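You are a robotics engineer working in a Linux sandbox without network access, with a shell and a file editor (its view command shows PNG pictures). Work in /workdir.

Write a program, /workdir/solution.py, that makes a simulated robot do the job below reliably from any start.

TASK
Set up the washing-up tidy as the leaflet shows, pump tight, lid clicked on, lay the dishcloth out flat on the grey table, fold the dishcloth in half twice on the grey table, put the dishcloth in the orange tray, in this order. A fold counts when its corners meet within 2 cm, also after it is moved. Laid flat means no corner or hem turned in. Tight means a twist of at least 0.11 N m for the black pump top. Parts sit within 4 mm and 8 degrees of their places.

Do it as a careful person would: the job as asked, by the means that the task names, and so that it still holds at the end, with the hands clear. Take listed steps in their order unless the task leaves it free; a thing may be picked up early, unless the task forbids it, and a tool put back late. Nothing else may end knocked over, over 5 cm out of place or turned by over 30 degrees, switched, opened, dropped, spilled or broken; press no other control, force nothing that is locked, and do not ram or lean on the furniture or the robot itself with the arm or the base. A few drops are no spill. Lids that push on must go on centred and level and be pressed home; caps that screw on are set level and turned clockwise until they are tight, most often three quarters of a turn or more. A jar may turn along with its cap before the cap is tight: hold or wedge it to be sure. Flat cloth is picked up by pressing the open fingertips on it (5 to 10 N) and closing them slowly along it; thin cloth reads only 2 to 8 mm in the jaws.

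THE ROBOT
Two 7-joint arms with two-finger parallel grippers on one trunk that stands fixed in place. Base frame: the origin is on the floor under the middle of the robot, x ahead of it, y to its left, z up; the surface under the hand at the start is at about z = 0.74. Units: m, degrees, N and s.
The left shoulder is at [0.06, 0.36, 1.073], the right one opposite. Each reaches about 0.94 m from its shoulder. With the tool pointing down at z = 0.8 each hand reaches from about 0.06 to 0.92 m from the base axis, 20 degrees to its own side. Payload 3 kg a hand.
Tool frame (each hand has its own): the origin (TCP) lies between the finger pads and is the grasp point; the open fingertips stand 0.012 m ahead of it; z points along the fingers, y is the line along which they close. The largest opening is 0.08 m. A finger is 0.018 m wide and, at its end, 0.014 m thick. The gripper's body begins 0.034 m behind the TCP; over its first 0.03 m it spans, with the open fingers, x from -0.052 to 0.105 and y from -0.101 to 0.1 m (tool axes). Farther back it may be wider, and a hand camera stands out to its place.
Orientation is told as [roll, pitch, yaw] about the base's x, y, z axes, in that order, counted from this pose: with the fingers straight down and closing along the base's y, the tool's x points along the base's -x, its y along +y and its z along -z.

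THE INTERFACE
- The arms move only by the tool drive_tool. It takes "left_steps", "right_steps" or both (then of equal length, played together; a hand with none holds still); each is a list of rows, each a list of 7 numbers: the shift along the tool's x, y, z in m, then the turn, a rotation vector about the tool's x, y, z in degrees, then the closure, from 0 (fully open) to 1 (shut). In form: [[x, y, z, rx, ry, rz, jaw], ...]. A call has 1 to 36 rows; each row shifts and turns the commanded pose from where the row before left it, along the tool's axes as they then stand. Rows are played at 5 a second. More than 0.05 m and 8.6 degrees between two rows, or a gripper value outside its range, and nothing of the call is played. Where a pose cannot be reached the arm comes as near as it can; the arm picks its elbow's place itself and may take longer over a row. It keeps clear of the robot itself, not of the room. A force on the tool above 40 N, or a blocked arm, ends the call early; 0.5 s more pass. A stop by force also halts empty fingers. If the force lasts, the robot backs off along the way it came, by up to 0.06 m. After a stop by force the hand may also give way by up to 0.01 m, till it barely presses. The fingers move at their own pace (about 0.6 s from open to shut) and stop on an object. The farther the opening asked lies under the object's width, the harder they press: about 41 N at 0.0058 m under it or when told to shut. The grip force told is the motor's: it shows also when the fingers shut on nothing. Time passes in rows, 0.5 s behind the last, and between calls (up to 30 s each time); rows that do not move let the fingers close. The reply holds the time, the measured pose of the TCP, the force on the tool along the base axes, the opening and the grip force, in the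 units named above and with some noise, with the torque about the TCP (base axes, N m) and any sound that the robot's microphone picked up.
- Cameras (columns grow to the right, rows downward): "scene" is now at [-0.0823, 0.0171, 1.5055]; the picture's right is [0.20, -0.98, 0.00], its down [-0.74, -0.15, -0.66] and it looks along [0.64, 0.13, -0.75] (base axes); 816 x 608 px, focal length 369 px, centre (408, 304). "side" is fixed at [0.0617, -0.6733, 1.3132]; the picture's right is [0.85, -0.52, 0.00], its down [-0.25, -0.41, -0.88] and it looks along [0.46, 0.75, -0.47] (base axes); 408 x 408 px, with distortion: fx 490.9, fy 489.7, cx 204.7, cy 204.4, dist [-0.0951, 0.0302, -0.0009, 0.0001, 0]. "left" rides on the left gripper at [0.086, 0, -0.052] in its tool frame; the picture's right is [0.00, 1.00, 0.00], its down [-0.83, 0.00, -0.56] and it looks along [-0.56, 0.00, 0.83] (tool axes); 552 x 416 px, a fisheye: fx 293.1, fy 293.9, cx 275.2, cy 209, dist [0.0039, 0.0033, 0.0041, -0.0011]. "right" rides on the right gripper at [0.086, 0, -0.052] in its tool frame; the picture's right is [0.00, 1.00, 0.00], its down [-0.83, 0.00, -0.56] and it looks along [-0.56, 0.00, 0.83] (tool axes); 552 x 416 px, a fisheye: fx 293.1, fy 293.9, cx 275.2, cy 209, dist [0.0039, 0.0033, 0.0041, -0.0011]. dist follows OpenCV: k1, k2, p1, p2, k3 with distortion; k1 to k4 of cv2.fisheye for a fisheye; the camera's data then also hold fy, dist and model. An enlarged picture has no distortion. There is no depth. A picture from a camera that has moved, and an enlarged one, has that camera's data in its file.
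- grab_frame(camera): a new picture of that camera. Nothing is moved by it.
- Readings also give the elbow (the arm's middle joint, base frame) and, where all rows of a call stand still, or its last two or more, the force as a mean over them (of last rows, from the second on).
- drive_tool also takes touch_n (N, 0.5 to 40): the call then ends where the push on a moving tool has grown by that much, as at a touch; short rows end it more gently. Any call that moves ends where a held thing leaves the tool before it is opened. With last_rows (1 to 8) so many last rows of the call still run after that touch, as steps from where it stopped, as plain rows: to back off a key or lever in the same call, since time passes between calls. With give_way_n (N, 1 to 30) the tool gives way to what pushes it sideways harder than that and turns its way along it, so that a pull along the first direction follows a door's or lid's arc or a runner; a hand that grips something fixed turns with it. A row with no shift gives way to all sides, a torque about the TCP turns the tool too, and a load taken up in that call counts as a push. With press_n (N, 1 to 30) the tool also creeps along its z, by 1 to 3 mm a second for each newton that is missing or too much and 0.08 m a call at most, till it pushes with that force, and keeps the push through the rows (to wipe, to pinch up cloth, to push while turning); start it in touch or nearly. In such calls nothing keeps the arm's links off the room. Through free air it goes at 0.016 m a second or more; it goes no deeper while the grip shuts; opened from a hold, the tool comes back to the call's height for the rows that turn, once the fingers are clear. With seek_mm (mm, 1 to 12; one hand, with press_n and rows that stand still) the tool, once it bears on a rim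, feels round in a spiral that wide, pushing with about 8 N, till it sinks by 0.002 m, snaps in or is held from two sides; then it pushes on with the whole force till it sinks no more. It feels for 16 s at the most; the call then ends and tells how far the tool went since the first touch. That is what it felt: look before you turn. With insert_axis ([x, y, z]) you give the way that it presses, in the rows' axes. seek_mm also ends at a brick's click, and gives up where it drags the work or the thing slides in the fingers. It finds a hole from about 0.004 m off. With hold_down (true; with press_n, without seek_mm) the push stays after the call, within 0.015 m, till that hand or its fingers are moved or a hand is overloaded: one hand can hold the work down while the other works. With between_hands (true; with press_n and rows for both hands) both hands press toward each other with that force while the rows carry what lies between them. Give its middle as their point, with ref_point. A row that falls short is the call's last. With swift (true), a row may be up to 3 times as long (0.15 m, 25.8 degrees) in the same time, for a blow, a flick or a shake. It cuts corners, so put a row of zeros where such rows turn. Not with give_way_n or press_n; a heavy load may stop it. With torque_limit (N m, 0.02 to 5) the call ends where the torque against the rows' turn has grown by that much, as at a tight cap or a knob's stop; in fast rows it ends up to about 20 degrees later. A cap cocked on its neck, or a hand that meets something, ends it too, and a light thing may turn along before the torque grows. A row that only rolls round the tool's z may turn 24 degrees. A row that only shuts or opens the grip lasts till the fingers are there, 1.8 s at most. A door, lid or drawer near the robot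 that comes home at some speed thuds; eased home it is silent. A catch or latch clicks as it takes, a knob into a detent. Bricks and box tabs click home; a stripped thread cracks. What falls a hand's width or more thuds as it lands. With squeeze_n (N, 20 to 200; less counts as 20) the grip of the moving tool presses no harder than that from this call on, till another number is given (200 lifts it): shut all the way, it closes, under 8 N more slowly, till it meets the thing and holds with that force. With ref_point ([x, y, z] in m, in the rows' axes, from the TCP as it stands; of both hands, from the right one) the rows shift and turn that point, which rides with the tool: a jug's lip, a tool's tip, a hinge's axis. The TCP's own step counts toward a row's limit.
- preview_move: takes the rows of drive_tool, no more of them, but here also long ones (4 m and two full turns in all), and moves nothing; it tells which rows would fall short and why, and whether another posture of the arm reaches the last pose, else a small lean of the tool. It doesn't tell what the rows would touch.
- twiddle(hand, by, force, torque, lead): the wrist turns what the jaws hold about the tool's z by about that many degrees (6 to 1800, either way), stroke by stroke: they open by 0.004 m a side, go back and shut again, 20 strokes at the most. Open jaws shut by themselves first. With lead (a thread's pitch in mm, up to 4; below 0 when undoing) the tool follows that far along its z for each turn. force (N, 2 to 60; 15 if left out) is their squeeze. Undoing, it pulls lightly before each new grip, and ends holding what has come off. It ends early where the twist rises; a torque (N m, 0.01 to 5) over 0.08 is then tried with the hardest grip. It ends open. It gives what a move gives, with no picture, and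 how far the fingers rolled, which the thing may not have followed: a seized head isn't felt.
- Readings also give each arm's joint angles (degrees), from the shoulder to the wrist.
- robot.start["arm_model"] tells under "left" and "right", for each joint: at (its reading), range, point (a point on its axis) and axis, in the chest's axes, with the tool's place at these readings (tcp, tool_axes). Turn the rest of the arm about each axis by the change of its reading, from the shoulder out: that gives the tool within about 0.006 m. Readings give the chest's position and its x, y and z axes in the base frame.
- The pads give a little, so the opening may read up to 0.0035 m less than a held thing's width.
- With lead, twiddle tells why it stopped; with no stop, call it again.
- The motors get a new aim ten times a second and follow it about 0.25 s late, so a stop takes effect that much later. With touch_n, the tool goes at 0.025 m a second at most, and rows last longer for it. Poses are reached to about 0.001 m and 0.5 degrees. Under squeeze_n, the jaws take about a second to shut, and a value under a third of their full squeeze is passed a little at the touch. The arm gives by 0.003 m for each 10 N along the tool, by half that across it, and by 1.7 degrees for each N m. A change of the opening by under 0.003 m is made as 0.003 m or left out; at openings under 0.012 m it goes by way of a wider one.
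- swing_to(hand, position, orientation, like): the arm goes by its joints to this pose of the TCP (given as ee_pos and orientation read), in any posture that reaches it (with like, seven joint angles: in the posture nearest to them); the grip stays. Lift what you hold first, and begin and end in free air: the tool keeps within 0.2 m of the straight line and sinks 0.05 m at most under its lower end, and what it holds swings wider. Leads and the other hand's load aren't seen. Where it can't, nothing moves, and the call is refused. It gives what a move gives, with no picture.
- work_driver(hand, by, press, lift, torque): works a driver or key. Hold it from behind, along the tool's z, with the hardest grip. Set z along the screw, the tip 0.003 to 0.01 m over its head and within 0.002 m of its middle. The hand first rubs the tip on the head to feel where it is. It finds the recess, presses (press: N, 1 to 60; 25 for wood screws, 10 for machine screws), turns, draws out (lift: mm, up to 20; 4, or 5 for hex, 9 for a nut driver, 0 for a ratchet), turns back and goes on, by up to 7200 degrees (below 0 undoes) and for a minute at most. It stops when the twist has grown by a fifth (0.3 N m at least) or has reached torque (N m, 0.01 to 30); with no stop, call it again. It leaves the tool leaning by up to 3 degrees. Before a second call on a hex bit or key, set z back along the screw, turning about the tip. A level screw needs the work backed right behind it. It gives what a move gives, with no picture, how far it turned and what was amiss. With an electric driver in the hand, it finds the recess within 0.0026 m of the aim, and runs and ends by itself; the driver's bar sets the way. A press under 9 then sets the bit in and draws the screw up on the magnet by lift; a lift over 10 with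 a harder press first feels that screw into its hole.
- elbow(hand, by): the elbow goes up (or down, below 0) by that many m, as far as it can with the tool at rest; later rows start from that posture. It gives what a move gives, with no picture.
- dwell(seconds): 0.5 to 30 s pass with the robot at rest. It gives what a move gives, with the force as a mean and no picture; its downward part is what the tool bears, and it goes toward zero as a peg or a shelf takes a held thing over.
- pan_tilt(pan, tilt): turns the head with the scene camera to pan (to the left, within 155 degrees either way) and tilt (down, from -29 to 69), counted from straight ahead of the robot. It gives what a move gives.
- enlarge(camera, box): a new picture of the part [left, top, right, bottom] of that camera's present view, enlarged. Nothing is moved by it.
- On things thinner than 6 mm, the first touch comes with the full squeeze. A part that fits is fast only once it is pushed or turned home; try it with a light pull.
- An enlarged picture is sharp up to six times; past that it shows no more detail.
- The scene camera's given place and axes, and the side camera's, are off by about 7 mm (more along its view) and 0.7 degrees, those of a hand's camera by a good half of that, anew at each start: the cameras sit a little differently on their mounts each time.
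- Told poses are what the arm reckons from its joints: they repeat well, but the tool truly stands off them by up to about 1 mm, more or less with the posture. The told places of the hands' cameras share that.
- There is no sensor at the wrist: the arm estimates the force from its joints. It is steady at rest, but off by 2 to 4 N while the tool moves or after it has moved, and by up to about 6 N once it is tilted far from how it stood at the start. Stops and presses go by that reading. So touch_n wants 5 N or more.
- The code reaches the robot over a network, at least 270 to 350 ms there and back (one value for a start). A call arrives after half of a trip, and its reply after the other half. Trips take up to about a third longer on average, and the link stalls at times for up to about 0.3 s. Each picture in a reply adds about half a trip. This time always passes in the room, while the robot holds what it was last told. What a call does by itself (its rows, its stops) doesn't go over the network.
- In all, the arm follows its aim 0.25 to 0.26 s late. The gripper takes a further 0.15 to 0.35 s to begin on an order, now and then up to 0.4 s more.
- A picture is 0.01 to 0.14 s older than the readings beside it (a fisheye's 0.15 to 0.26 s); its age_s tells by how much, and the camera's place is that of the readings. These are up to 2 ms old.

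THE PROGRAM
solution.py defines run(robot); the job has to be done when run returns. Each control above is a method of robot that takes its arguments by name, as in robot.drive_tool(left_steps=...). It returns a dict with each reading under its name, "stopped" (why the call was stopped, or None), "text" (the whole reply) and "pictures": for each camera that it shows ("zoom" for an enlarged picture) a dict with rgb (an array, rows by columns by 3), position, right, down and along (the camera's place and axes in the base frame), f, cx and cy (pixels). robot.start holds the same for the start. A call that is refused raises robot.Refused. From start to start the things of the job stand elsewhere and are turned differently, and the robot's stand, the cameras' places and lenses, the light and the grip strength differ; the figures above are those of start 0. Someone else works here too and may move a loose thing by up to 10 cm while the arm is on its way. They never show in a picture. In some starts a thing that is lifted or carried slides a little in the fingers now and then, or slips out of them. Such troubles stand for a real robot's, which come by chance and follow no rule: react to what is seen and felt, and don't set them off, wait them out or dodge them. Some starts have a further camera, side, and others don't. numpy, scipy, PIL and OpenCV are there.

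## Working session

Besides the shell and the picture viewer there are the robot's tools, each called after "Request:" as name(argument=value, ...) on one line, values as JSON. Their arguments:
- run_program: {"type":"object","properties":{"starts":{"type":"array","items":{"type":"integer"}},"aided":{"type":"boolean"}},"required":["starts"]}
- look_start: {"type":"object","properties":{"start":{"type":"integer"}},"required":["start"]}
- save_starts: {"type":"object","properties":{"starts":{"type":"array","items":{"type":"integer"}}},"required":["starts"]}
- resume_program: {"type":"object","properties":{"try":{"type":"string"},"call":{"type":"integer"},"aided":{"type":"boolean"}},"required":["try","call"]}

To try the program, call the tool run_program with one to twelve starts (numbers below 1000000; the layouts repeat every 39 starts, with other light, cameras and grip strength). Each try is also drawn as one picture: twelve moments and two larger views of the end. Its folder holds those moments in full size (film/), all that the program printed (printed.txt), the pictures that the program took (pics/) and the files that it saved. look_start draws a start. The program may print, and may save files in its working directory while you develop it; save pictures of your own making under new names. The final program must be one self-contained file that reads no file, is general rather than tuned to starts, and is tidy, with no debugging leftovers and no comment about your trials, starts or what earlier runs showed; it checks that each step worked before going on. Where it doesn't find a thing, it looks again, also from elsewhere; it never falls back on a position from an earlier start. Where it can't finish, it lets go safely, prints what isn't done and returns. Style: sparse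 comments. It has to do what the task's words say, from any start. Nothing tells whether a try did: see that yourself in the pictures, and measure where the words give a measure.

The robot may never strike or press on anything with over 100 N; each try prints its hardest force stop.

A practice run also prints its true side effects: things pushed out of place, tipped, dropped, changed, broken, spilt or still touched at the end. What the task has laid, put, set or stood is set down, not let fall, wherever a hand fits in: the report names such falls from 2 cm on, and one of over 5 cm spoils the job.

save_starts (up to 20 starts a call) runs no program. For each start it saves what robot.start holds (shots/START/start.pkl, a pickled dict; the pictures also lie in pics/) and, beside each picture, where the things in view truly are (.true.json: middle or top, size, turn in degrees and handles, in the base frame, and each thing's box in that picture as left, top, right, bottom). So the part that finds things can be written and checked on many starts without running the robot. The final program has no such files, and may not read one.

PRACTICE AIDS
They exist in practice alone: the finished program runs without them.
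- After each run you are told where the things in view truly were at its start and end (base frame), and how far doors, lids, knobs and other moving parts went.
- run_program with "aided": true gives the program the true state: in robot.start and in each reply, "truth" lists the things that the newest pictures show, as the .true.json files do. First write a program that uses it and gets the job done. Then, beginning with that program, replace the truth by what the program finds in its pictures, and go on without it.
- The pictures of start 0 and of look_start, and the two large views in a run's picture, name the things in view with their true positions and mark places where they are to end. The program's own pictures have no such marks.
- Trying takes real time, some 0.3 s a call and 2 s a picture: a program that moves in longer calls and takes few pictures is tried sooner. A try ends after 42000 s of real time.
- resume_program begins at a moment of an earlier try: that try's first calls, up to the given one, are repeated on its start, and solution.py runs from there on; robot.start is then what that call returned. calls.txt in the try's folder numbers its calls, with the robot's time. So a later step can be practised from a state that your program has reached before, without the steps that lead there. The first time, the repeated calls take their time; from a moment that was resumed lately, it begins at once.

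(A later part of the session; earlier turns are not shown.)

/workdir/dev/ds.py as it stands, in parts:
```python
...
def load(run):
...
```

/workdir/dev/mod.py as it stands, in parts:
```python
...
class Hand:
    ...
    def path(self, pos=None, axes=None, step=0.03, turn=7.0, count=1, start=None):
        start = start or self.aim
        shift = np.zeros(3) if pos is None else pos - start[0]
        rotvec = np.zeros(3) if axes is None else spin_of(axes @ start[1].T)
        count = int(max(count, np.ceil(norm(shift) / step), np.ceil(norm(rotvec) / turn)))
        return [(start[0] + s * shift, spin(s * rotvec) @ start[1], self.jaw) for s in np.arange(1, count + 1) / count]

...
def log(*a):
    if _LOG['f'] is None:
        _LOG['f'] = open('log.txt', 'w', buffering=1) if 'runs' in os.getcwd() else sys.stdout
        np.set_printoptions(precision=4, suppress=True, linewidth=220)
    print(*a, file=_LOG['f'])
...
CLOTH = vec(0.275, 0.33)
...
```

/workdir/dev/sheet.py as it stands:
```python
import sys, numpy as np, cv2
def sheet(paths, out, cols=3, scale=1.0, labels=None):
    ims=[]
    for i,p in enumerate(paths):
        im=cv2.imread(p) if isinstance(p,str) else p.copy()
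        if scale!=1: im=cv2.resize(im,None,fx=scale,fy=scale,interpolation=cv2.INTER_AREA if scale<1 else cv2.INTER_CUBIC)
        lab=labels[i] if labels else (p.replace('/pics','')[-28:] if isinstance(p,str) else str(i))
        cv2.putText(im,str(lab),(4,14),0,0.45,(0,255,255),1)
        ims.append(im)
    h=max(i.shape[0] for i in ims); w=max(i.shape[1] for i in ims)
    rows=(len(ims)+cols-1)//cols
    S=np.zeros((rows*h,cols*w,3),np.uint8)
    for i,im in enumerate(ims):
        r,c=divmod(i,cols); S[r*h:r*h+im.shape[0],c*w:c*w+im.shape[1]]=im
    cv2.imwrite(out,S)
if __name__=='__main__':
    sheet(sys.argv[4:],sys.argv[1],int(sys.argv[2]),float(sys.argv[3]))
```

```bash
cd /workdir && for s in 0 2 4 6 7 8 9 10 11 12 14 19; do echo -n "$s $(stat -c %y runs/028_start$s/log.txt | cut -c12-19)  "; done; echo; cat > dev/g.sh <<'EOF'
grep -E 'CLOTH|TROUBLE|FAILED|TUG|SPREAD|SPAN|HELD|TURN OVER|FOLD|STOW|SHAPE|flaws|SLIP|DRAG|STOP:[^t]'${2:+"|$2"} /workdir/runs/$1/log.txt | sed -E 's/^CLOTH ([0-9]+) share ([0-9.]+) open [0-9.]+ top ([0-9]+)/@C\1 \2 h\3/; s/ max [0-9]+//; s/ +/ /g; s/\( /(/g; s/SPREAD score/SPR/; s/\x27//g; s/moved.*//; s/ sides//; s/\. / /g; s/ o\[.*STOP/ STOP/; s/TROUBLE/!!/' | cut -c1-150 | tr '\n' ' ' | tr '@' '\n'
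EOF
sh dev/g.sh 028_start9; echo; sh dev/g.sh 028_start7
```

```text
0 02:47:00  2 02:44:28  4 04:14:19  6 04:28:54  7 03:16:35  8 02:57:09  9 02:45:25  10 05:17:56  11 02:48:59  12 05:49:04  14 05:07:03  19 06:58:50  

C1 0.29 h44 (653 -8 1) (630 -69 9) (662 -104 1) (769 93 11) | 66 48 224 154  
C2 0.29 h44 (653 -8 1) (630 -69 9) (662 -104 1) (769 93 11) | 66 48 224 154  
C3 0.29 h44 (653 -8 1) (630 -69 9) (662 -104 1) (769 93 11) | 66 48 224 154  SPR 0.5 away [0.13, 0.18] nip 0  HELD [0.0021, 0.0024]  #59 t148.5 drive[19] {touch_n: 5} L[0.6161,0.089,1.1098] STOP:row 7 (left hand): touch   SPAN 0.224 0.0018 0.0024 
C4 0.75 h38 (429 12 1) (532 -195 3) (743 -161 1) (739 97 1) | 231 214 258 321  SPR 0.1 toward [0.08, 0.28] nip 0  HELD [0.0024, 0.0024]  #77 t198.8 drive[19] {touch_n: 5} L[0.5012,0.0673,1.1114] STOP:row 3 (left hand): touch {the left forearm leant on something, up to 16 N: }  SPAN 0.184 0.0024 0.0024  #78 t199.7 drive[36] L[0.5019,0.0665,1.1113] STOP:row 1 (left hand): the arm was blocked (forearm on the other arm) {the left forearm leant on someth !! a hand was stopped: stopped in row 1 (left hand): the arm was blocked (forearm on the other arm); the commanded pose is now the measured one  #79 t201.1 swing R[0.5055,-0.156,1.1104] STOP:stopped (left hand): the force on the tool passed its limit at 66 N (the readings are from after the st  #80 t202.4 swing R[0.5064,-0.1705,1.1114] STOP:stopped (right hand): the force on the tool passed its limit at 49 N (the readings are from after the   #81 t203.8 swing R[0.5058,-0.1873,1.1118] STOP:stopped (right hand): the force on the tool passed its limit at 50 N (the readings are from after the   #82 t205.1 swing R[0.5029,-0.2045,1.1123] STOP:stopped (right hand): the force on the tool passed its limit at 51 N (the readings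 are from after the   #83 t206.4 swing R[0.4998,-0.221,1.1123] STOP:stopped (right hand): the force on the tool passed its limit at 50 N (the readings are from after the s  #84 t207.8 swing R[0.4958,-0.2383,1.1139] STOP:stopped (right hand): the force on the tool passed its limit at 48 N (the readings are from after the   #85 t209.2 swing R[0.489,-0.2641,1.1165] STOP:stopped (left hand): the force on the tool passed its limit at 58 N (the readings are from after the st  #86 t210.6 swing R[0.4831,-0.2799,1.1171] STOP:stopped (right hand): the force on the tool passed its limit at 51 N (the readings are from after the  !! cannot find the dishcloth  #87 t212.0 swing R[0.4763,-0.2965,1.1176] STOP:stopped (left hand): the force on the tool passed its limit at 52 N (the readings are from after the s  #88 t213.4 swing R[0.4687,-0.314,1.1186] STOP:stopped (right hand): the force on the tool passed its limit at 50 N (the readings are from after the s  #89 t214.7 swing R[0.46,-0.3367,1.1183] STOP:stopped (left hand): the force on the tool passed its limit at 55 N (the readings are from after the sto 
C5 0.10 h360 (390 -368 176) (368 -502 321) (457 -372 108) (489 -359 31) | 199 265 84 176 CUT 
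C6 1.01 h360 (390 -368 176) (368 -502 321) (457 -372 108) (489 -359 31) | 199 265 84 176 CUT 
C7 0.34 h360 (390 -368 176) (368 -502 321) (457 -372 108) (489 -359 31) | 199 265 84 176 CUT 
C8 1.06 h360 (390 -368 176) (368 -502 321) (457 -372 108) (489 -359 31) | 199 265 84 176 CUT !! cannot find the dishcloth 
C9 0.10 h360 (390 -368 176) (368 -502 321) (457 -372 108) (489 -359 31) | 199 265 84 176 CUT 
C10 1.01 h360 (390 -368 176) (368 -502 321) (457 -372 108) (489 -359 31) | 199 265 84 176 CUT 
C11 0.33 h360 (390 -368 176) (368 -502 321) (457 -372 108) (489 -359 31) | 199 265 84 176 CUT 
C12 1.06 h360 (390 -368 176) (368 -502 321) (457 -372 108) (489 -359 31) | 199 265 84 176 CUT !! cannot find the dishcloth 
C13 0.10 h360 (390 -368 176) (368 -502 321) (457 -372 108) (489 -359 31) | 199 265 84 176 CUT 
C14 1.01 h360 (390 -368 176) (368 -502 321) (457 -372 108) (489 -359 31) | 199 265 84 176 CUT 
C15 0.34 h360 (390 -368 176) (368 -502 321) (457 -372 108) (489 -359 31) | 199 265 84 176 CUT 
C16 1.06 h360 (390 -368 176) (368 -502 321) (457 -372 108) (489 -359 31) | 199 265 84 176 CUT !! cannot find the dishcloth FAILED cannot find the dishcloth 

C1 0.27 h61 (610 84 1) (593 35 19) (620 -7 8) (717 128 1) | 55 51 166 116  
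C2 0.27 h61 (610 84 1) (593 35 19) (620 -7 8) (717 128 1) | 55 51 166 116  
C3 0.27 h60 (610 84 1) (593 35 19) (609 -4 1) (717 128 1) | 55 46 171 116  TUG 0.28 0.33 
C4 0.32 h54 (606 75 1) (599 27 9) (630 -67 1) (716 126 1) | 49 99 211 121  TUG 0.27 0.07 SPR -0.2 away [0.27, 0.07] nip 0  HELD [0.004, 0.0025]  #56 t135.0 drive[19] {touch_n: 5} L[0.5733,0.0955,1.1097] STOP:row 4 (left hand): touch   SPAN 0.207 0.0016 0.0025 
C5 0.89 h24 (379 152 1) (365 -122 14) (689 -141 12) (678 103 1) | 275 325 244 303  TURN OVER [0.032 0.258] 0.33 
C6 0.95 h22 (326 124 -10) (321 -147 10) (651 -152 8) (646 104 1) | 272 330 256 321  
C7 0.91 h19 (332 126 -24) (316 -144 3) (645 -147 10) (639 111 1) | 272 329 258 308  
C8 0.88 h13 (333 129 -42) (312 -139 -14) (636 -130 13) (616 139 1) | 270 325 270 286  
C9 0.85 h11 (340 124 -55) (315 -144 -35) (626 -134 9) (604 136 1) | 270 314 271 270  
C10 0.81 h11 (342 122 -69) (321 -145 -50) (615 -130 11) (590 139 1) | 268 301 270 258  
C11 0.77 h11 (343 123 -84) (321 -142 -65) (603 -127 10) (575 142 1) | 267 292 271 248  !! the dishcloth does not slide to the edge of the table 
C12 0.77 h11 (343 123 -84) (321 -142 -65) (603 -127 10) (575 142 1) | 267 292 271 248  
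C13 0.91 h12 (334 125 -40) (314 -140 -6) (647 -128 7) (617 143 1) | 268 333 273 287   flaws [1.82 4.78 1.32 0.61 1.85 1.08 0.96] [271 315 269 292.] TURN OVER [0.025 0.244] 0.33 
C14 0.87 h11 (340 124 -55) (312 -142 -27) (633 -127 9) (605 143 1) | 269 323 272 272  
C15 0.83 h10 (343 121 -67) (316 -146 -44) (620 -129 8) (593 141 1) | 269 309 271 260  
C16 0.79 h10 (344 122 -81) (321 -146 -57) (608 -125 9) (579 145 1) | 270 295 272 250  
C17 0.75 h10 (343 120 -97) (323 -148 -71) (595 -123 9) (563 146 1) | 270 285 271 242  
C18 0.71 h10 (343 118 -111) (324 -150 -83) (583 -123 8) (549 146 1) | 270 276 271 236  
C19 0.66 h11 (341 116 -127) (325 -150 -95) (571 -118 8) (531 151 1) | 268 269 272 232  !! the dishcloth does not slide to the edge of the table 
C20 0.66 h11 (341 116 -127) (325 -150 -95) (571 -118 8) (531 151 1) | 268 269 272 232  
C21 0.80 h12 (339 115 -81) (320 -145 -50) (616 -120 5) (573 152 1) | 263 302 275 251  
C22 0.96 h13 (326 118 -31) (335 -151 13) (665 -119 6) (621 151 1) | 273 332 274 299   flaws [0.85 4.53 1.64 0.65 0.69 0.94 0.97] [276 346 270 294.] TURN OVER [0.025 0.246] 0.33 
C23 0.93 h11 (332 121 -50) (334 -147 10) (658 -97 8) (607 170 1) | 275 328 272 284  
C24 0.91 h11 (334 123 -60) (333 -144 5) (655 -80 10) (593 184 1) | 275 328 271 273  
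C25 0.88 h11 (336 122 -73) (329 -142 4) (650 -66 10) (577 196 1) | 275 330 272 263  
C26 0.85 h11 (338 119 -87) (321 -140 1) (642 -56 9) (561 203 1) | 274 332 271 254  
C27 0.81 h11 (340 110 -107) (318 -142 -7) (633 -40 9) (534 213 1) | 272 331 272 245  
C28 0.78 h11 (338 108 -110) (315 -145 -28) (624 -60 6) (534 199 1) | 267 322 274 243  !! the dishcloth does not slide to the edge of the table 
C29 0.79 h11 (338 108 -110) (315 -145 -28) (624 -60 6) (534 199 1) | 267 322 274 243  
C30 0.93 h12 (335 106 -64) (351 -151 12) (670 -60 6) (578 198 1) | 268 332 274 268   flaws [1.48 6.63 1.58 1.06 1.92 0.92 0.98] [275 356 277 268.] TURN OVER [0.025 0.208] 0.33 
C31 0.90 h12 (336 116 -76) (344 -142 12) (659 -47 8) (569 210 1) | 273 329 272 263  
C32 0.87 h11 (336 114 -91) (341 -140 8) (651 -28 9) (548 224 1) | 273 330 272 256  
C33 0.83 h11 (337 107 -108) (336 -142 5) (642 -13 9) (525 233 1) | 273 332 273 251  
C34 0.78 h11 (339 93 -131) (332 -145 3) (627 9 8) (489 243 1) | 273 333 272 250  
C35 0.71 h11 (339 72 -158) (323 -150 -1) (607 25 6) (448 246 1) | 272 334 272 260  
C36 0.71 h11 (339 82 -151) (315 -150 -18) (608 -3 5) (468 232 1) | 268 329 274 249  !! the dishcloth does not slide to the edge of the table 
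C37 0.72 h11 (339 82 -151) (315 -150 -18) (608 -3 5) (468 232 1) | 268 329 274 249  
C38 0.86 h11 (336 82 -105) (357 -154 11) (654 -4 6) (513 231 1) | 264 333 274 254  
C39 0.96 h12 (329 81 -59) (406 -156 12) (700 -2 7) (557 232 1) | 259 332 274 280   flaws [0.82 3.82 1.65 2.77 1.37 1.02 1.12] [271 350 275 299.] 
C40 1.00 h12 (321 81 -4) (453 -156 12) (746 -1 7) (602 232 1) | 272 332 274 319   flaws [-0.04 0.47 0.93 0.71 0.61 1.04 1.02] [275 333 271 330.] FOLD 
C41 0.98 h11 (328 113 -24) (330 -159 11) (660 -145 7) (635 127 1) | 274 330 273 308  
C42 0.94 h11 (327 127 -27) (323 -146 6) (652 -135 10) (632 136 1) | 275 329 272 306  
C43 0.92 h11 (332 126 -47) (321 -144 1) (649 -112 10) (611 157 1) | 274 330 272 285  
C44 0.89 h10 (335 125 -60) (316 -141 -8) (644 -102 9) (597 166 1) | 272 331 272 272  
C45 0.86 h11 (338 120 -70) (312 -145 -23) (634 -108 7) (586 161 1) | 270 326 273 261  
C46 0.82 h10 (342 118 -82) (318 -149 -40) (622 -109 8) (576 159 1) | 271 310 272 252  !! the dishcloth does not slide to the edge of the table 
C47 0.82 h10 (342 118 -82) (318 -149 -40) (622 -109 8) (576 159 1) | 271 310 272 252  
C48 0.96 h12 (329 119 -37) (338 -149 12) (668 -109 6) (617 160 1) | 273 332 274 293  !! the dishcloth does not slide to the edge of the table 
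C49 0.96 h12 (329 119 -37) (338 -149 12) (668 -109 6) (617 160 1) | 273 332 274 293  
C50 0.96 h12 (329 119 -37) (338 -149 12) (668 -109 6) (617 160 1) | 273 332 274 293  TURN OVER [0.025 0.237] 0.33 
C51 0.94 h11 (330 122 -49) (336 -147 11) (660 -95 9) (607 172 1) | 276 328 272 286  
C52 0.91 h11 (334 121 -63) (335 -145 6) (657 -76 10) (590 187 1) | 275 329 272 272  
C53 0.89 h11 (337 123 -73) (332 -142 4) (652 -63 10) (577 198 1) | 276 330 272 262  
C54 0.86 h10 (338 118 -85) (325 -143 1) (646 -56 8) (563 203 1) | 275 333 272 255  
C55 0.82 h10 (338 109 -103) (320 -144 -2) (637 -43 8) (539 211 1) | 273 333 272 248  
C56 0.78 h10 (339 105 -117) (316 -146 -17) (625 -40 7) (523 212 1) | 271 328 272 243  !! the dishcloth does not slide to the edge of the table 
C57 0.78 h10 (339 105 -117) (316 -146 -17) (625 -40 7) (523 212 1) | 271 328 272 243  
C58 0.92 h12 (334 104 -71) (359 -149 12) (673 -39 6) (564 213 1) | 267 333 275 265   flaws [1.54 6.54 1.6 0.91 2.39 0.94 0.98] [277 359 278 266.] TURN OVER [0.025 0.203] 0.33 
C59 0.90 h11 (336 112 -80) (350 -144 11) (661 -37 8) (561 217 1) | 272 329 273 261  
C60 0.87 h11 (336 112 -92) (345 -141 9) (653 -24 9) (545 227 1) | 273 329 273 256  
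C61 0.84 h11 (338 107 -107) (339 -142 6) (644 -12 9) (526 234 1) | 273 332 273 251  
C62 0.79 h11 (338 96 -127) (333 -144 4) (630 5 8) (495 242 1) | 273 332 273 250  
C63 0.72 h11 (339 70 -158) (325 -150 1) (607 28 6) (445 248 1) | 272 334 273 261  !! cannot find the dishcloth !! cannot find the dishcloth !! cannot find the dishcloth !! cannot find the dishcloth FAILED cannot find the dishcloth 
```

```bash
cd /workdir && grep -n -E 'PLAN|SPREAD|#7[0-8] ' runs/028_start9/log.txt | cut -c1-330 | tail -16; python3 - <<'EOF'
import pickle,numpy as np
f=open('/workdir/runs/028_start9/rec.pkl','rb'); R=[]
try:
    while 1: R.append(pickle.load(f))
except EOFError: pass
for i in (70,74,75,76): print(i+1,R[i][2]['left_joint angles'],R[i][2]['right_joint angles'],R[i][2]['left_elbow'],R[i][2]['right_elbow'])
EOF
grep -n "jaw" src/f_tidy.py | head -20
```

```text
57:   PLAN right 0.5 (array([ 0.82  , -0.2415,  0.76  ]), np.float64(-1.2722218725854067e-14))
75:   PLAN both 3.7 (90, 0, 0, 0) (-90, 0, -15, 0) apart 0.027
76:SPREAD score 0.5 away ['0.13', '0.18'] nip 0
98:   PLAN both 3.0 (-90, 0, 0, 15) (-90, 0, 0, 0) apart 0.016
99:SPREAD score 0.1 toward ['0.08', '0.28'] nip 0
105:  #70 t180.7 swing  L[0.4367,0.0339,0.8447] o[0.2,0.0,-22.0] F[0.0,-1.0,0.7] T[0.11,0.1,-0.04] g0.0458  
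106:  #71 t182.6 drive[5]  L[0.4559,-0.001,0.7748] o[0.2,-0.1,-21.9] F[-0.8,0.1,0.0] T[0.04,0.01,-0.05] g0.0458 R[0.548,-0.1686,0.7744] o[-0.2,0.0,65.4] F[-0.2,-0.1,-0.6] T[0.04,-0.04,0.05] g0.0455  
107:  #72 t184.7 drive[6]  L[0.4562,-0.0013,0.7533] o[0.1,-0.2,-21.9] F[-2.1,-1.3,7.0] T[0.25,-0.1,-0.04] g0.0458 R[0.5492,-0.1687,0.7542] o[-0.1,0.0,65.4] F[-2.1,-0.6,7.1] T[-0.03,0.14,0.14] g0.0455  
108:  #73 t189.4 drive[8]  L[0.457,-0.0035,0.7535] o[-0.2,-0.2,-21.9] F[0.3,-3.9,4.6] T[-0.13,-0.07,-0.03] g0.0024 R[0.5486,-0.1671,0.7542] o[-0.2,-0.1,65.5] F[-2.0,3.9,5.8] T[-0.02,0.12,-0.08] g0.0024  
110:  #74 t190.8 drive[2]  L[0.4569,-0.0029,0.7699] o[-0.2,0.0,-21.9] F[0.4,-4.6,-1.4] T[0.08,-0.06,-0.12] g0.0024 R[0.5473,-0.1673,0.7692] o[-0.1,0.0,65.4] F[-2.7,4.1,-1.4] T[-0.01,-0.1,-0.28] g0.0024  
111:  #75 t193.2 drive[5] {'touch_n': 7} L[0.4557,-0.0016,0.811] o[-0.4,-0.3,-22.0] F[2.9,-9.3,-2.2] T[-0.04,-0.15,-0.12] g0.0024 R[0.5486,-0.1686,0.8094] o[0.2,-0.2,65.6] F[-4.5,9.5,-1.7] T[-0.04,-0.06,-0.22] g0.0024  
112:  #76 t197.2 drive[12]  L[0.502,0.0687,1.1109] o[-0.5,14.5,-45.4] F[-2.6,-17.6,-1.1] T[-0.12,-0.09,-0.19] g0.0024 R[0.5025,-0.1211,1.1095] o[0.3,-0.5,45.0] F[0.9,17.2,-3.1] T[0.1,-0.05,-0.15] g0.0024  {'the left forearm leant on something, up to 14 N': ''}
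113:  #77 t198.8 drive[19] {'touch_n': 5} L[0.5012,0.0673,1.1114] o[-0.8,14.2,-45.4] F[-1.6,-11.3,0.5] T[-0.09,0.01,-0.07] g0.0024 R[0.5024,-0.1209,1.1107] o[0.4,-0.9,45.1] F[1.0,12.2,-1.7] T[0.07,0.11,-0.16] g0.0024 STOP:row 3 (left hand): touch {'the left forearm leant on something, up to 16 N': ''}
115:  #78 t199.7 drive[36]  L[0.5019,0.0665,1.1113] o[-1.0,14.0,-45.4] F[-2.0,-7.7,0.4] T[-0.02,-0.11,-0.04] g0.0024 R[0.5033,-0.12,1.1106] o[0.5,-1.1,44.9] F[0.8,8.2,-1.5] T[-0.13,0.06,-0.1] g0.0024 STOP:row 1 (left hand): the arm was blocked (forearm on the other arm) {'the left forearm leant on something, up to 14 N': '', 'st
184:   PLAN right 0.7 (array([ 0.5401, -0.2324,  0.76  ]), np.float64(3.441846390466436))
71 [41.1, 29.6, 1.1, 128.4, -1.9, 22.0, 21.9] [-8.5, 32.5, 26.1, 129.0, -34.2, 25.1, -19.8] [0.231, 0.2092, 1.3072] [0.295, -0.3582, 1.3002]
75 [40.2, 24.2, 2.0, 130.0, -1.4, 25.4, 21.3] [-12.0, 27.6, 30.4, 130.6, -29.1, 28.3, -23.9] [0.215, 0.2249, 1.327] [0.274, -0.3621, 1.3201]
76 [4.3, 4.8, 31.0, 105.1, -4.5, 85.2, -8.8] [-19.1, -13.5, 44.3, 123.5, 10.8, 66.3, -25.1] [0.1539, 0.3101, 1.3821] [0.0631, -0.3, 1.394]
77 [4.4, 4.8, 31.0, 105.1, -4.1, 85.0, -8.9] [-18.8, -13.7, 43.9, 123.6, 11.1, 66.0, -25.2] [0.1529, 0.31, 1.382] [0.0631, -0.3, 1.394]
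75:            self.body.play({hand: [(stop, hand.aim.axes, hand.jaw) for stop in stops]}, touch_n=6)
```

```bash
cd /workdir && sed -i "s/STOP:\[^t\]'/STOP:.*(block|limit|leant)'/; s/cut -c1-150/cut -c1-110/" dev/g.sh && sh dev/g.sh 028_start4 | sed -E 's/\([-0-9 ]+\) \([-0-9 ]+\) \([-0-9 ]+\) \([-0-9 ]+\) //' | cut -c1-200
```

```text
C1 0.32 h59 | 105 37 225 150  
C2 0.31 h59 | 105 37 225 150  
C3 0.32 h49 | 116 25 232 151  
C4 0.32 h49 | 116 25 232 151  TUG 0.09 0.30 
C5 0.33 h50 | 118 29 233 154  TUG 0.10 0.31 
C6 0.33 h51 | 119 31 234 154  SPR 1.0 away [0.10, 0.29] nip 0  HELD [0.0022, 0.0044]  SPAN 0.211 0.0022 0.0026 
C7 0.97 h15 | 277 327 260 327  TURN OVER [0.028 0.253] 0.33 
C8 0.97 h13 | 276 330 260 325   HELD [0.0019, 0.0019] 
C9 1.02 h6 | 274 336 275 335   flaws [-0.33 0.84 1.19 0.56 0.77 0.48 0.46] [275 332 272 337.] TURN OVER [0.025 0.249] 0.33 
C10 1.01 h6 | 274 335 274 331   HELD [0.0019, 0.0019] 
C11 1.02 h5 | 277 337 272 335   flaws [-0.39 0.65 1.22 0.45 0.48 0.59 0.44] [276 335 271 335.] TURN OVER [0.025 0.251] 0.33 
C12 1.01 h5 | 277 336 271 332   HELD [0.0019, 0.0019] 
C13 1.03 h6 | 274 336 277 334   flaws [-0.52 0.81 1.38 0.5 0.63 0.46 0.45] [278 336 272 336.] TURN OVER [0.025 0.25 ] 0.33 
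C14 1.02 h6 | 274 334 276 332   HELD [0.0019, 0.0019] 
C15 1.02 h5 | 277 336 274 335   flaws [-0.47 0.81 0.81 0.47 0.48 0.61 0.46] [276 334 273 336.] FOLD 
C16 1.01 h5 | 277 335 272 331   HELD [0.0019, 0.0019] 
C17 0.52 h29 | 273 3 276 4   SHAPE [278 165 277 171.] errors [ 4 -2 7 3.]  FOLD 
C18 0.51 h12 | 275 3 275 5  
C19 0.52 h11 | 275 2 276 4   HELD [0.0026] 
C20 0.26 h20 | 1 3 114 111   SHAPE [172 138 165 140.] errors [ 4 -2 -2 1.]  STOW 
C21 0.26 h18 | 2 3 113 111   HELD [0.0037] 
C22 0.33 h46 | 4 4 216 211   SHAPE [180 142 210 175.] errors [ 41 -29 72 8.]  !! the corners of the dishcloth do not meet 
C23 0.33 h46 | 4 4 216 211  DRAG OUT  HELD [0.0052] 
C24 0.25 h61 | 82 12 166 215  
C25 0.26 h38 | 93 17 166 220  
C26 0.28 h37 | 96 18 179 235  TUG 0.07 0.31 SPR -0.4 toward [0.31, 0.07] nip 0  HELD [0.0056, 0.0026]  SPAN 0.261 0.0026 0.0026 
C27 0.74 h32 | 118 331 248 303  SPR 2.9 toward [0.08, 0.09] nip 0  HELD [0.0059, 0.0026]  SPAN 0.267 0.0022 0.0026 
C28 0.85 h25 | 258 309 158 333  TURN OVER [0.028 0.309] 0.275 
C29 0.83 h25 | 261 310 163 332  
C30 0.81 h25 | 258 310 155 333  
C31 0.80 h26 | 255 311 154 333   HELD [0.0026, 0.0019] 
C32 0.97 h21 | 264 337 242 307   flaws [0.52 0.97 1.13 0.77 0.84 2.67 0.74] [337 270 323 267.] TURN OVER [0.025 0.312] 0.275 
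C33 0.96 h21 | 264 335 244 310  
C34 0.93 h21 | 262 335 240 312  
C35 0.89 h21 | 252 335 233 311  
C36 0.85 h21 | 240 334 218 313  
C37 0.81 h21 | 227 333 210 315  
C38 0.76 h21 | 215 332 200 317  !! the dishcloth does not slide to the edge of the table 
C39 0.76 h21 | 215 332 200 317  
C40 0.94 h21 | 260 328 244 319   flaws [1.17 3.22 1.69 1.71 2.02 2.68 0.64] [330 265 336 249.] TURN OVER [0.027 0.304] 0.275 
C41 0.90 h21 | 249 335 234 315  
C42 0.86 h21 | 237 333 220 316  
C43 0.82 h21 | 223 333 212 316  
C44 0.77 h21 | 211 333 204 316  
C45 0.72 h21 | 201 332 196 314  
C46 0.68 h21 | 198 330 191 316  !! the dishcloth does not slide to the edge of the table 
C47 0.68 h21 | 198 330 191 316  
C48 0.84 h21 | 228 324 227 318  TURN OVER [0.026 0.3 ] 0.275 
C49 0.81 h21 | 221 331 213 316  
C50 0.77 h21 | 210 332 205 315  
C51 0.73 h21 | 201 328 199 315  
C52 0.68 h21 | 197 329 192 315  
C53 0.63 h21 | 198 327 189 316  
C54 0.58 h21 | 194 327 186 316  !! the dishcloth does not slide to the edge of the table 
C55 0.58 h21 | 194 327 186 316  
C56 0.73 h21 | 211 322 206 318  
C57 0.92 h21 | 250 324 243 318   flaws [1.53 4.8 1.77 0.81 1.91 2.68 0.84] [328 273 336 237.] 
C58 0.99 h21 | 267 325 242 318   flaws [0.29 0.95 1.25 0.67 0.96 2.73 0.75] [325 271 338 270.] SPR 0.8 away [0.20, 0.14] nip 0  HELD [0.0026, 0.0026]  SPAN 0.208 0.0022 0.0026 
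C59 0.92 h24 | 276 327 228 300  TURN OVER [0.028 0.256] 0.33 
C60 0.97 h22 | 274 331 233 307   HELD [0.0019, 0.0019] 
C61 1.01 h10 | 270 336 270 334   flaws [-0.21 0.67 0.84 1.16 0.66 0.55 0.58] [275 334 270 334.] TURN OVER [0.026 0.25 ] 0.33 
C62 1.01 h9 | 270 334 267 333   HELD [0.0019, 0.0019] 
C63 1.03 h15 | 275 336 268 335   flaws [-0.52 1.16 0.77 0.61 0.54 0.7 0.58] [277 335 272 339.] TURN OVER [0.027 0.252] 0.33 
C64 1.02 h15 | 273 334 269 335   HELD [0.0019, 0.0019] 
C65 1.02 h8 | 271 336 274 335   flaws [-0.47 1.07 0.84 0.73 0.59 0.49 0.5 ] [276 334 272 339.] FOLD 
C66 1.01 h8 | 270 335 274 334   HELD [0.0019, 0.0019] 
C67 0.52 h14 | 274 9 267 7   SHAPE [282 167 274 168.] errors [ 8 0 3 -1.]  FOLD 
C68 0.52 h13 | 271 8 269 16  
C69 0.52 h13 | 273 9 269 15   HELD [0.0026] 
C70 0.27 h26 | 23 9 27 25   SHAPE [175 141 173 142.] errors [ 7 -1 4 4.]  STOW 
C71 0.27 h26 | 27 9 28 24   HELD [0.0044] 
C72 0.27 h27 | 22 6 27 24   SHAPE [144 170 138 175.] errors [ 1 -4 -3 4.]  
```

```bash
cd /workdir && cat > dev/h.sh <<'EOF'
sh /workdir/dev/g.sh $1 | sed -E 's/\([-0-9 ]+\) \([-0-9 ]+\) \([-0-9 ]+\) \([-0-9 ]+\) \| //; s/the dishcloth does not slide to the edge of the table/NOSLIDE/; s/TURN OVER \[[^]]*\]/TURN/; s/0\.00([0-9])/\1/g; s/(flaws \[[^]]*\]) \[[^]]*\]/\1/; s/ +/ /g' | awk '{ if (NF<=7) {skip++; last=$0} else { if (skip>1) printf("(+%d) ",skip); else if (skip==1) printf("(+1) "); skip=0; print } }' | cut -c1-190
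EOF
for s in 14 12; do echo == $s; sh dev/h.sh 028_start$s; done
```

```text
== 14
(+4) C4 0.31 h61 63 64 227 176 TUG 0.08 0.28 
C5 0.37 h56 63 122 256 183 SPR 1.5 away [0.09, 0.15] nip 0 HELD [23, 26] SPAN 0.208 23 26 
C6 0.95 h19 276 326 265 329 TURN 0.33 
(+5) C12 0.78 h15 269 282 270 264 !! NOSLIDE 
(+1) C14 0.92 h10 271 324 274 317 flaws [1.63 3.11 0.74 0.93 0.73 1.28 0.82] TURN 0.33 
(+5) C20 0.67 h12 268 254 273 236 !! NOSLIDE 
(+2) C23 0.97 h9 272 333 275 326 flaws [0.7 1.4 1.56 1.94 1.55 1.17 0.8 ] TURN 0.33 
(+5) C29 0.71 h10 271 259 274 243 !! NOSLIDE 
(+1) C31 0.84 h9 270 293 276 276 TURN 0.33 
(+5) C37 0.58 h10 269 249 273 224 !! NOSLIDE 
(+3) C41 1.00 h9 273 336 276 331 flaws [-0.08 0.59 0.79 0.55 0.53 1.09 0.81] FOLD 
C42 0.99 h11 274 334 273 330 HELD [2, 2] 
C43 0.51 h10 273 4 275 8 SHAPE [276 168 276 166.] errors [ 4 2 11 -1.] FOLD 
C44 0.52 h10 273 3 275 8 HELD [27] 
C45 0.26 h25 39 4 132 98 SHAPE [170 141 166 136.] errors [ 2 2 -1 -3.] STOW 
C46 0.26 h21 39 5 132 100 HELD [38] 
C47 0.34 h45 33 2 212 192 SHAPE [175 157 216 178.] errors [ 38 -12 76 12.] !! the corners of the dishcloth do not meet 
C48 0.34 h45 33 2 212 192 DRAG OUT HELD [64] 
(+1) C50 0.17 h43 29 21 67 84 TUG 0.26 0.31 
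C51 0.18 h48 30 21 67 86 TUG 0.20 0.30 
C52 0.18 h49 32 21 67 88 SPR -2.0 toward [0.20, 0.29] nip 0 SLIP HELD [42, 68] !! the grip has missed 
C53 0.18 h45 38 17 64 95 TUG 0.26 0.27 
C54 0.18 h44 38 17 65 95 TUG 0.24 0.28 
C55 0.18 h44 38 19 63 94 SPR -2.1 away [0.24, 0.24] nip 1 HELD [47, 68] !! the grip has missed 
C56 0.19 h39 38 17 60 93 TUG 0.27 0.25 
C57 0.20 h39 39 18 57 92 TUG 0.20 0.24 
(+1) C59 0.20 h35 40 17 56 94 TUG 0.25 0.26 
C60 0.20 h35 39 18 59 95 TUG 0.22 0.26 
C61 0.20 h35 40 17 58 94 SPR -1.7 away [0.23, 0.26] nip 2 SLIP HELD [49, 75] !! the grip has missed 
C62 0.19 h39 46 23 40 90 TUG 0.30 0.15 
C63 0.22 h38 46 25 48 103 TUG 0.29 0.28 
C64 0.22 h37 47 25 47 103 SPR -2.2 toward [0.29, 0.32] nip 0 SLIP HELD [35, 68] !! the grip has missed 
C65 0.21 h39 49 30 31 110 TUG 0.32 0.33 
C66 0.22 h39 63 30 35 126 TUG 0.28 0.25 
C67 0.24 h38 63 31 37 129 SPR -1.9 toward [0.28, 0.31] nip 1 HELD [42, 49] SPAN 0.232 23 16 
C68 0.26 h38 46 91 111 214 TUG 0.24 0.21 
C69 0.26 h35 50 84 113 216 TUG 0.21 0.18 
C70 0.26 h36 53 85 115 219 SPR -2.3 toward [0.25, 0.18] nip 1 HELD [52, 2] SPAN 0.307 2 2 
C71 0.43 h36 32 321 86 326 TUG 0.13 0.25 
C72 0.45 h35 40 326 102 327 TUG 0.15 0.27 SPR 0.2 toward [0.30, 0.15] nip 1 HELD [22, 0.0] !! the grip has missed 
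C73 0.44 h32 45 318 107 329 SPR 1.3 toward [0.19, 0.17] nip 2 HELD [52, 26] SPAN 0.323 34 26 
C74 0.65 h36 111 277 191 329 SPR 0.9 toward [0.10, 0.36] nip 2 HELD [31, 49] !! the two grips are too close along the cloth 
C75 0.66 h31 108 275 183 326 SPR -2.7 away [0.28, 0.39] nip 0 HELD [27, 39] SPAN 0.304 27 39 
C76 0.64 h28 98 284 176 325 SPR -1.0 away [0.33, 0.18] nip 0 HELD [42, 44] SPAN 0.200 36 2 
C77 0.93 h16 272 307 225 328 TURN 0.33 
C78 0.95 h22 269 310 236 330 HELD [2, 2] 
C79 1.00 h12 265 331 274 333 flaws [0.07 1.3 0.76 1.64 0.96 0.61 0.56] TURN 0.33 
(+1) C81 0.99 h12 269 329 270 327 HELD [2, 2] 
C82 1.00 h15 272 332 264 334 flaws [-0.07 0.71 0.7 0.59 0.51 0.56 1.26] TURN 0.33 
C83 1.00 h15 270 330 265 332 HELD [2, 2] !! the dishcloth does not lie flat 
(+1) C85 1.01 h9 268 333 275 334 TURN 0.33 
(+1) C87 1.00 h9 272 331 272 330 HELD [2, 2] 
C88 1.01 h15 274 333 268 333 flaws [-0.13 0.78 0.66 0.53 0.52 0.54 1.09] TURN 0.33 
C89 1.00 h15 272 330 267 333 HELD [2, 2] 
C90 1.01 h10 269 333 275 333 flaws [-0.25 0.94 0.7 0.69 0.66 0.58 0.49] FOLD 
(+1) C92 1.00 h9 271 330 273 330 HELD [2, 2] 
C93 0.51 h14 272 10 268 12 SHAPE [278 169 270 168.] errors [ 7 1 -1 -1.] FOLD 
C94 0.52 h14 272 13 268 12 HELD [27] 
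C95 0.26 h29 31 13 12 10 SHAPE [171 137 167 139.] errors [ 1 -2 -3 3.] STOW 
C96 0.26 h25 21 18 8 17 HELD [49] 
C97 0.26 h27 30 24 9 11 SHAPE [140 171 137 169.] errors [-1 -1 -1 2.] 
== 12
(+3) C3 0.21 h79 91 31 178 96 TUG 0.14 0.36 
C4 0.22 h72 88 46 186 96 TUG 0.18 0.29 
(+1) C6 0.26 h46 115 109 192 94 SPR -0.9 toward [0.16, 0.13] nip 0 HELD [65, 19] !! the grip has missed 
C7 0.27 h44 123 111 188 95 TUG 0.20 0.14 
C8 0.32 h43 124 130 195 157 SPR -1.8 away [0.19, 0.13] nip 1 HELD [68, 27] !! the grip has missed 
C9 0.33 h41 118 118 196 171 TUG 0.16 0.33 
C10 0.35 h44 123 123 193 148 TUG 0.17 0.25 
C11 0.37 h40 146 130 196 166 SPR -2.0 toward [0.27, 0.11] nip 2 HELD [61, 27] !! the two grips are too close along the cloth 
C12 0.33 h44 181 99 200 107 TUG 0.13 0.23 
C13 0.36 h42 174 98 204 150 SPR -2.0 toward [0.35, 0.14] nip 0 HELD [3, 27] !! the two grips are too close along the cloth 
C14 0.37 h51 180 91 205 131 TUG 0.26 0.17 
C15 0.44 h52 187 150 206 128 TUG 0.17 0.20 
(+1) C17 0.55 h45 182 185 198 154 DRAG OUT HELD [53] 
C18 0.36 h43 187 187 183 75 TUG 0.26 0.11 DRAG OUT HELD [3] 
C19 0.27 h58 130 84 160 19 TUG 0.24 0.26 SPR -1.3 away [0.24, 0.33] nip 1 HELD [46, 27] SPAN 0.324 27 27 
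C20 0.36 h25 114 208 236 161 TUG 0.31 0.14 
C21 0.37 h24 122 214 244 167 TUG 0.31 0.17 
(+1) C23 0.37 h26 118 212 246 168 TUG 0.32 0.14 
C24 0.37 h24 121 214 247 169 TUG 0.31 0.14 
C25 0.37 h25 113 213 247 165 TUG 0.32 0.13 
C26 0.38 h24 117 215 248 165 TUG 0.32 0.12 DRAG OUT HELD [49] 
C27 0.31 h41 78 216 190 109 TUG 0.29 0.27 SPR -1.5 away [0.28, 0.29] nip 1 HELD [3, 38] SPAN 0.204 3 38 
C28 0.43 h36 170 181 215 172 TUG 0.28 0.29 SPR -1.9 away [0.33, 0.29] nip 1 HELD [27, 49] SPAN 0.192 27 38 
C29 0.42 h38 193 171 249 208 TUG 0.25 0.15 SPR -1.7 away [0.25, 0.33] nip 1 #351 t1010.3 drive[6] L[0.7612,0.1024,0.7564] STOP:row 6 (left hand): the force on the tool passed its limit !! a 
(+1) C31 0.43 h32 201 170 244 218 TUG 0.15 0.32 
C32 0.44 h32 205 179 257 220 SPR -1.8 toward [0.29, 0.31] nip 2 HELD [68, 61] !! the grip has missed !! the dishcloth does not lie flat 
(+1) C34 0.42 h33 197 175 244 219 SPR 0.5 toward [0.32, 0.16] nip 0 SLIP HELD [34, 23] SPAN 0.200 34 23 
C35 0.69 h29 256 127 251 290 SPR 0.8 toward [0.17, 0.13] nip 0 HELD [49, 23] SPAN 0.208 23 23 
C36 0.80 h20 239 201 268 235 TURN 0.33 
(+5) C42 0.61 h20 239 169 266 182 !! NOSLIDE 
(+2) C45 0.73 h27 231 170 262 233 SPR -1.3 away [0.23, 0.29] nip 1 HELD [57, 46] SPAN 0.223 27 23 
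C46 0.79 h31 232 225 271 233 DRAG OUT HELD [23] 
C47 0.24 h55 85 14 119 62 TUG 0.28 0.29 
C48 0.26 h46 100 23 163 74 TUG 0.27 0.32 
C49 0.30 h52 129 24 189 80 SPR -2.3 away [0.28, 0.27] nip 1 HELD [23, 61] SPAN 0.230 23 3 
C50 0.50 h30 246 72 254 80 TUG 0.26 0.35 
C51 0.50 h30 249 74 261 83 TUG 0.15 0.28 
C52 0.52 h29 248 81 271 89 DRAG OUT HELD [3] 
C53 0.23 h52 72 53 90 58 TUG 0.29 0.31 
C54 0.26 h56 134 55 152 75 TUG 0.28 0.26 
C55 0.32 h50 148 36 178 62 SPR -1.5 away [0.28, 0.28] nip 1 HELD [27, 23] SPAN 0.274 27 23 
C56 0.57 h35 246 112 237 263 TUG 0.11 0.26 DRAG OUT HELD [27] 
C57 0.27 h59 184 119 205 17 TUG 0.22 0.31 
C58 0.36 h37 246 195 259 18 TUG 0.33 0.23 
C59 0.36 h37 252 194 261 19 SPR -1.8 away [0.23, 0.28] nip 1 HELD [15, 23] SPAN 0.266 15 23 
C60 0.97 h24 262 311 233 325 TURN 0.275 
(+1) C62 0.98 h23 265 312 261 327 HELD [19, 19] 
C63 1.00 h13 275 326 270 325 flaws [-0.09 0.37 0.74 0.91 0.93 0.81 0.6 ] FOLD 
(+2) C66 0.99 h11 273 319 270 324 HELD [19, 19] 
C67 0.54 h16 25 320 18 325 SHAPE [343 143 327 146.] errors [13 7 -6 8.] !! the corners of the dishcloth do not meet 
(+1) C69 0.54 h16 25 320 18 325 SPR 2.4 toward [0.10, 0.17] nip 0 HELD [53, 84] !! the grip has missed 
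C70 0.52 h18 26 326 24 330 TUG 0.24 0.27 SPR -1.0 away [0.18, 0.20] nip 1 HELD [15, 19] SPAN 0.326 15 19 
C71 0.50 h37 252 298 54 284 TUG 0.11 0.20 DRAG OUT HELD [53] 
C72 0.29 h54 124 168 78 82 TUG 0.17 0.35 SPR -3.3 away [0.22, 0.32] nip 1 HELD [65, 3] !! the grip has missed 
C73 0.29 h47 127 169 68 84 TUG 0.18 0.32 SPR -3.2 toward [0.32, 0.30] nip 2 HELD [72, 42] !! the grip has missed 
C74 0.28 h45 127 178 46 92 TUG 0.26 0.27 
C75 0.33 h40 153 213 48 111 TUG 0.23 0.27 
(+1) C77 0.36 h34 171 209 50 131 TUG 0.13 0.25 DRAG OUT HELD [61] 
C78 0.31 h54 133 116 93 41 TUG 0.19 0.25 
C79 0.33 h47 167 141 92 40 TUG 0.15 0.21 
C80 0.37 h48 179 176 93 57 SPR -0.4 toward [0.24, 0.14] nip 0 HELD [3, 19] SPAN 0.325 3 19 
C81 0.51 h30 156 244 227 306 TUG 0.33 0.14 
C82 0.52 h25 156 249 236 313 TUG 0.13 0.23 SPR 0.2 toward [0.13, 0.37] nip 0 HELD [42, 57] SPAN 0.183 23 27 
C83 0.69 h32 244 241 218 166 SPR 1.0 toward [0.27, 0.10] nip 0 HELD [19, 23] SPAN 0.209 15 23 
C84 0.84 h25 218 223 264 230 TURN 0.33 
C85 0.83 h25 219 228 263 229 HELD [19, 19] 
C86 1.01 h23 260 324 266 334 flaws [-0.2 0.88 0.66 0.98 0.78 0.68 0.97] FOLD 
C87 1.00 h17 258 325 264 332 HELD [23, 19] 
C88 0.52 h14 257 17 268 5 SHAPE [281 169 272 169.] errors [8 0 1 3.] FOLD 
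(+1) C90 0.52 h14 260 19 262 5 HELD [27] 
C91 0.27 h28 23 18 29 5 SHAPE [172 139 174 137.] errors [ 3 -2 5 2.] STOW 
C92 0.27 h28 24 19 34 6 HELD [57] 
C93 0.26 h30 24 21 26 5 SHAPE [138 168 138 176.] errors [-0 -2 -2 2.] 
```

```bash
cd /workdir && python3 - <<'EOF'
import sys,cv2; sys.path.insert(0,'dev')
from sheet import sheet
L=[(4,15),(4,17),(4,19),(4,20),(4,22),(14,41),(14,43),(14,44),(14,45),(14,47),(0,7),(0,9),(0,10),(0,11),(0,13)]
sheet([cv2.imread('runs/028_start%d/top%02d.jpg'%p)[40:420,40:420] for p in L],'dev/v/a.png',5,0.85,['%d/%d'%p for p in L])
EOF
```

```text
(no output)
```

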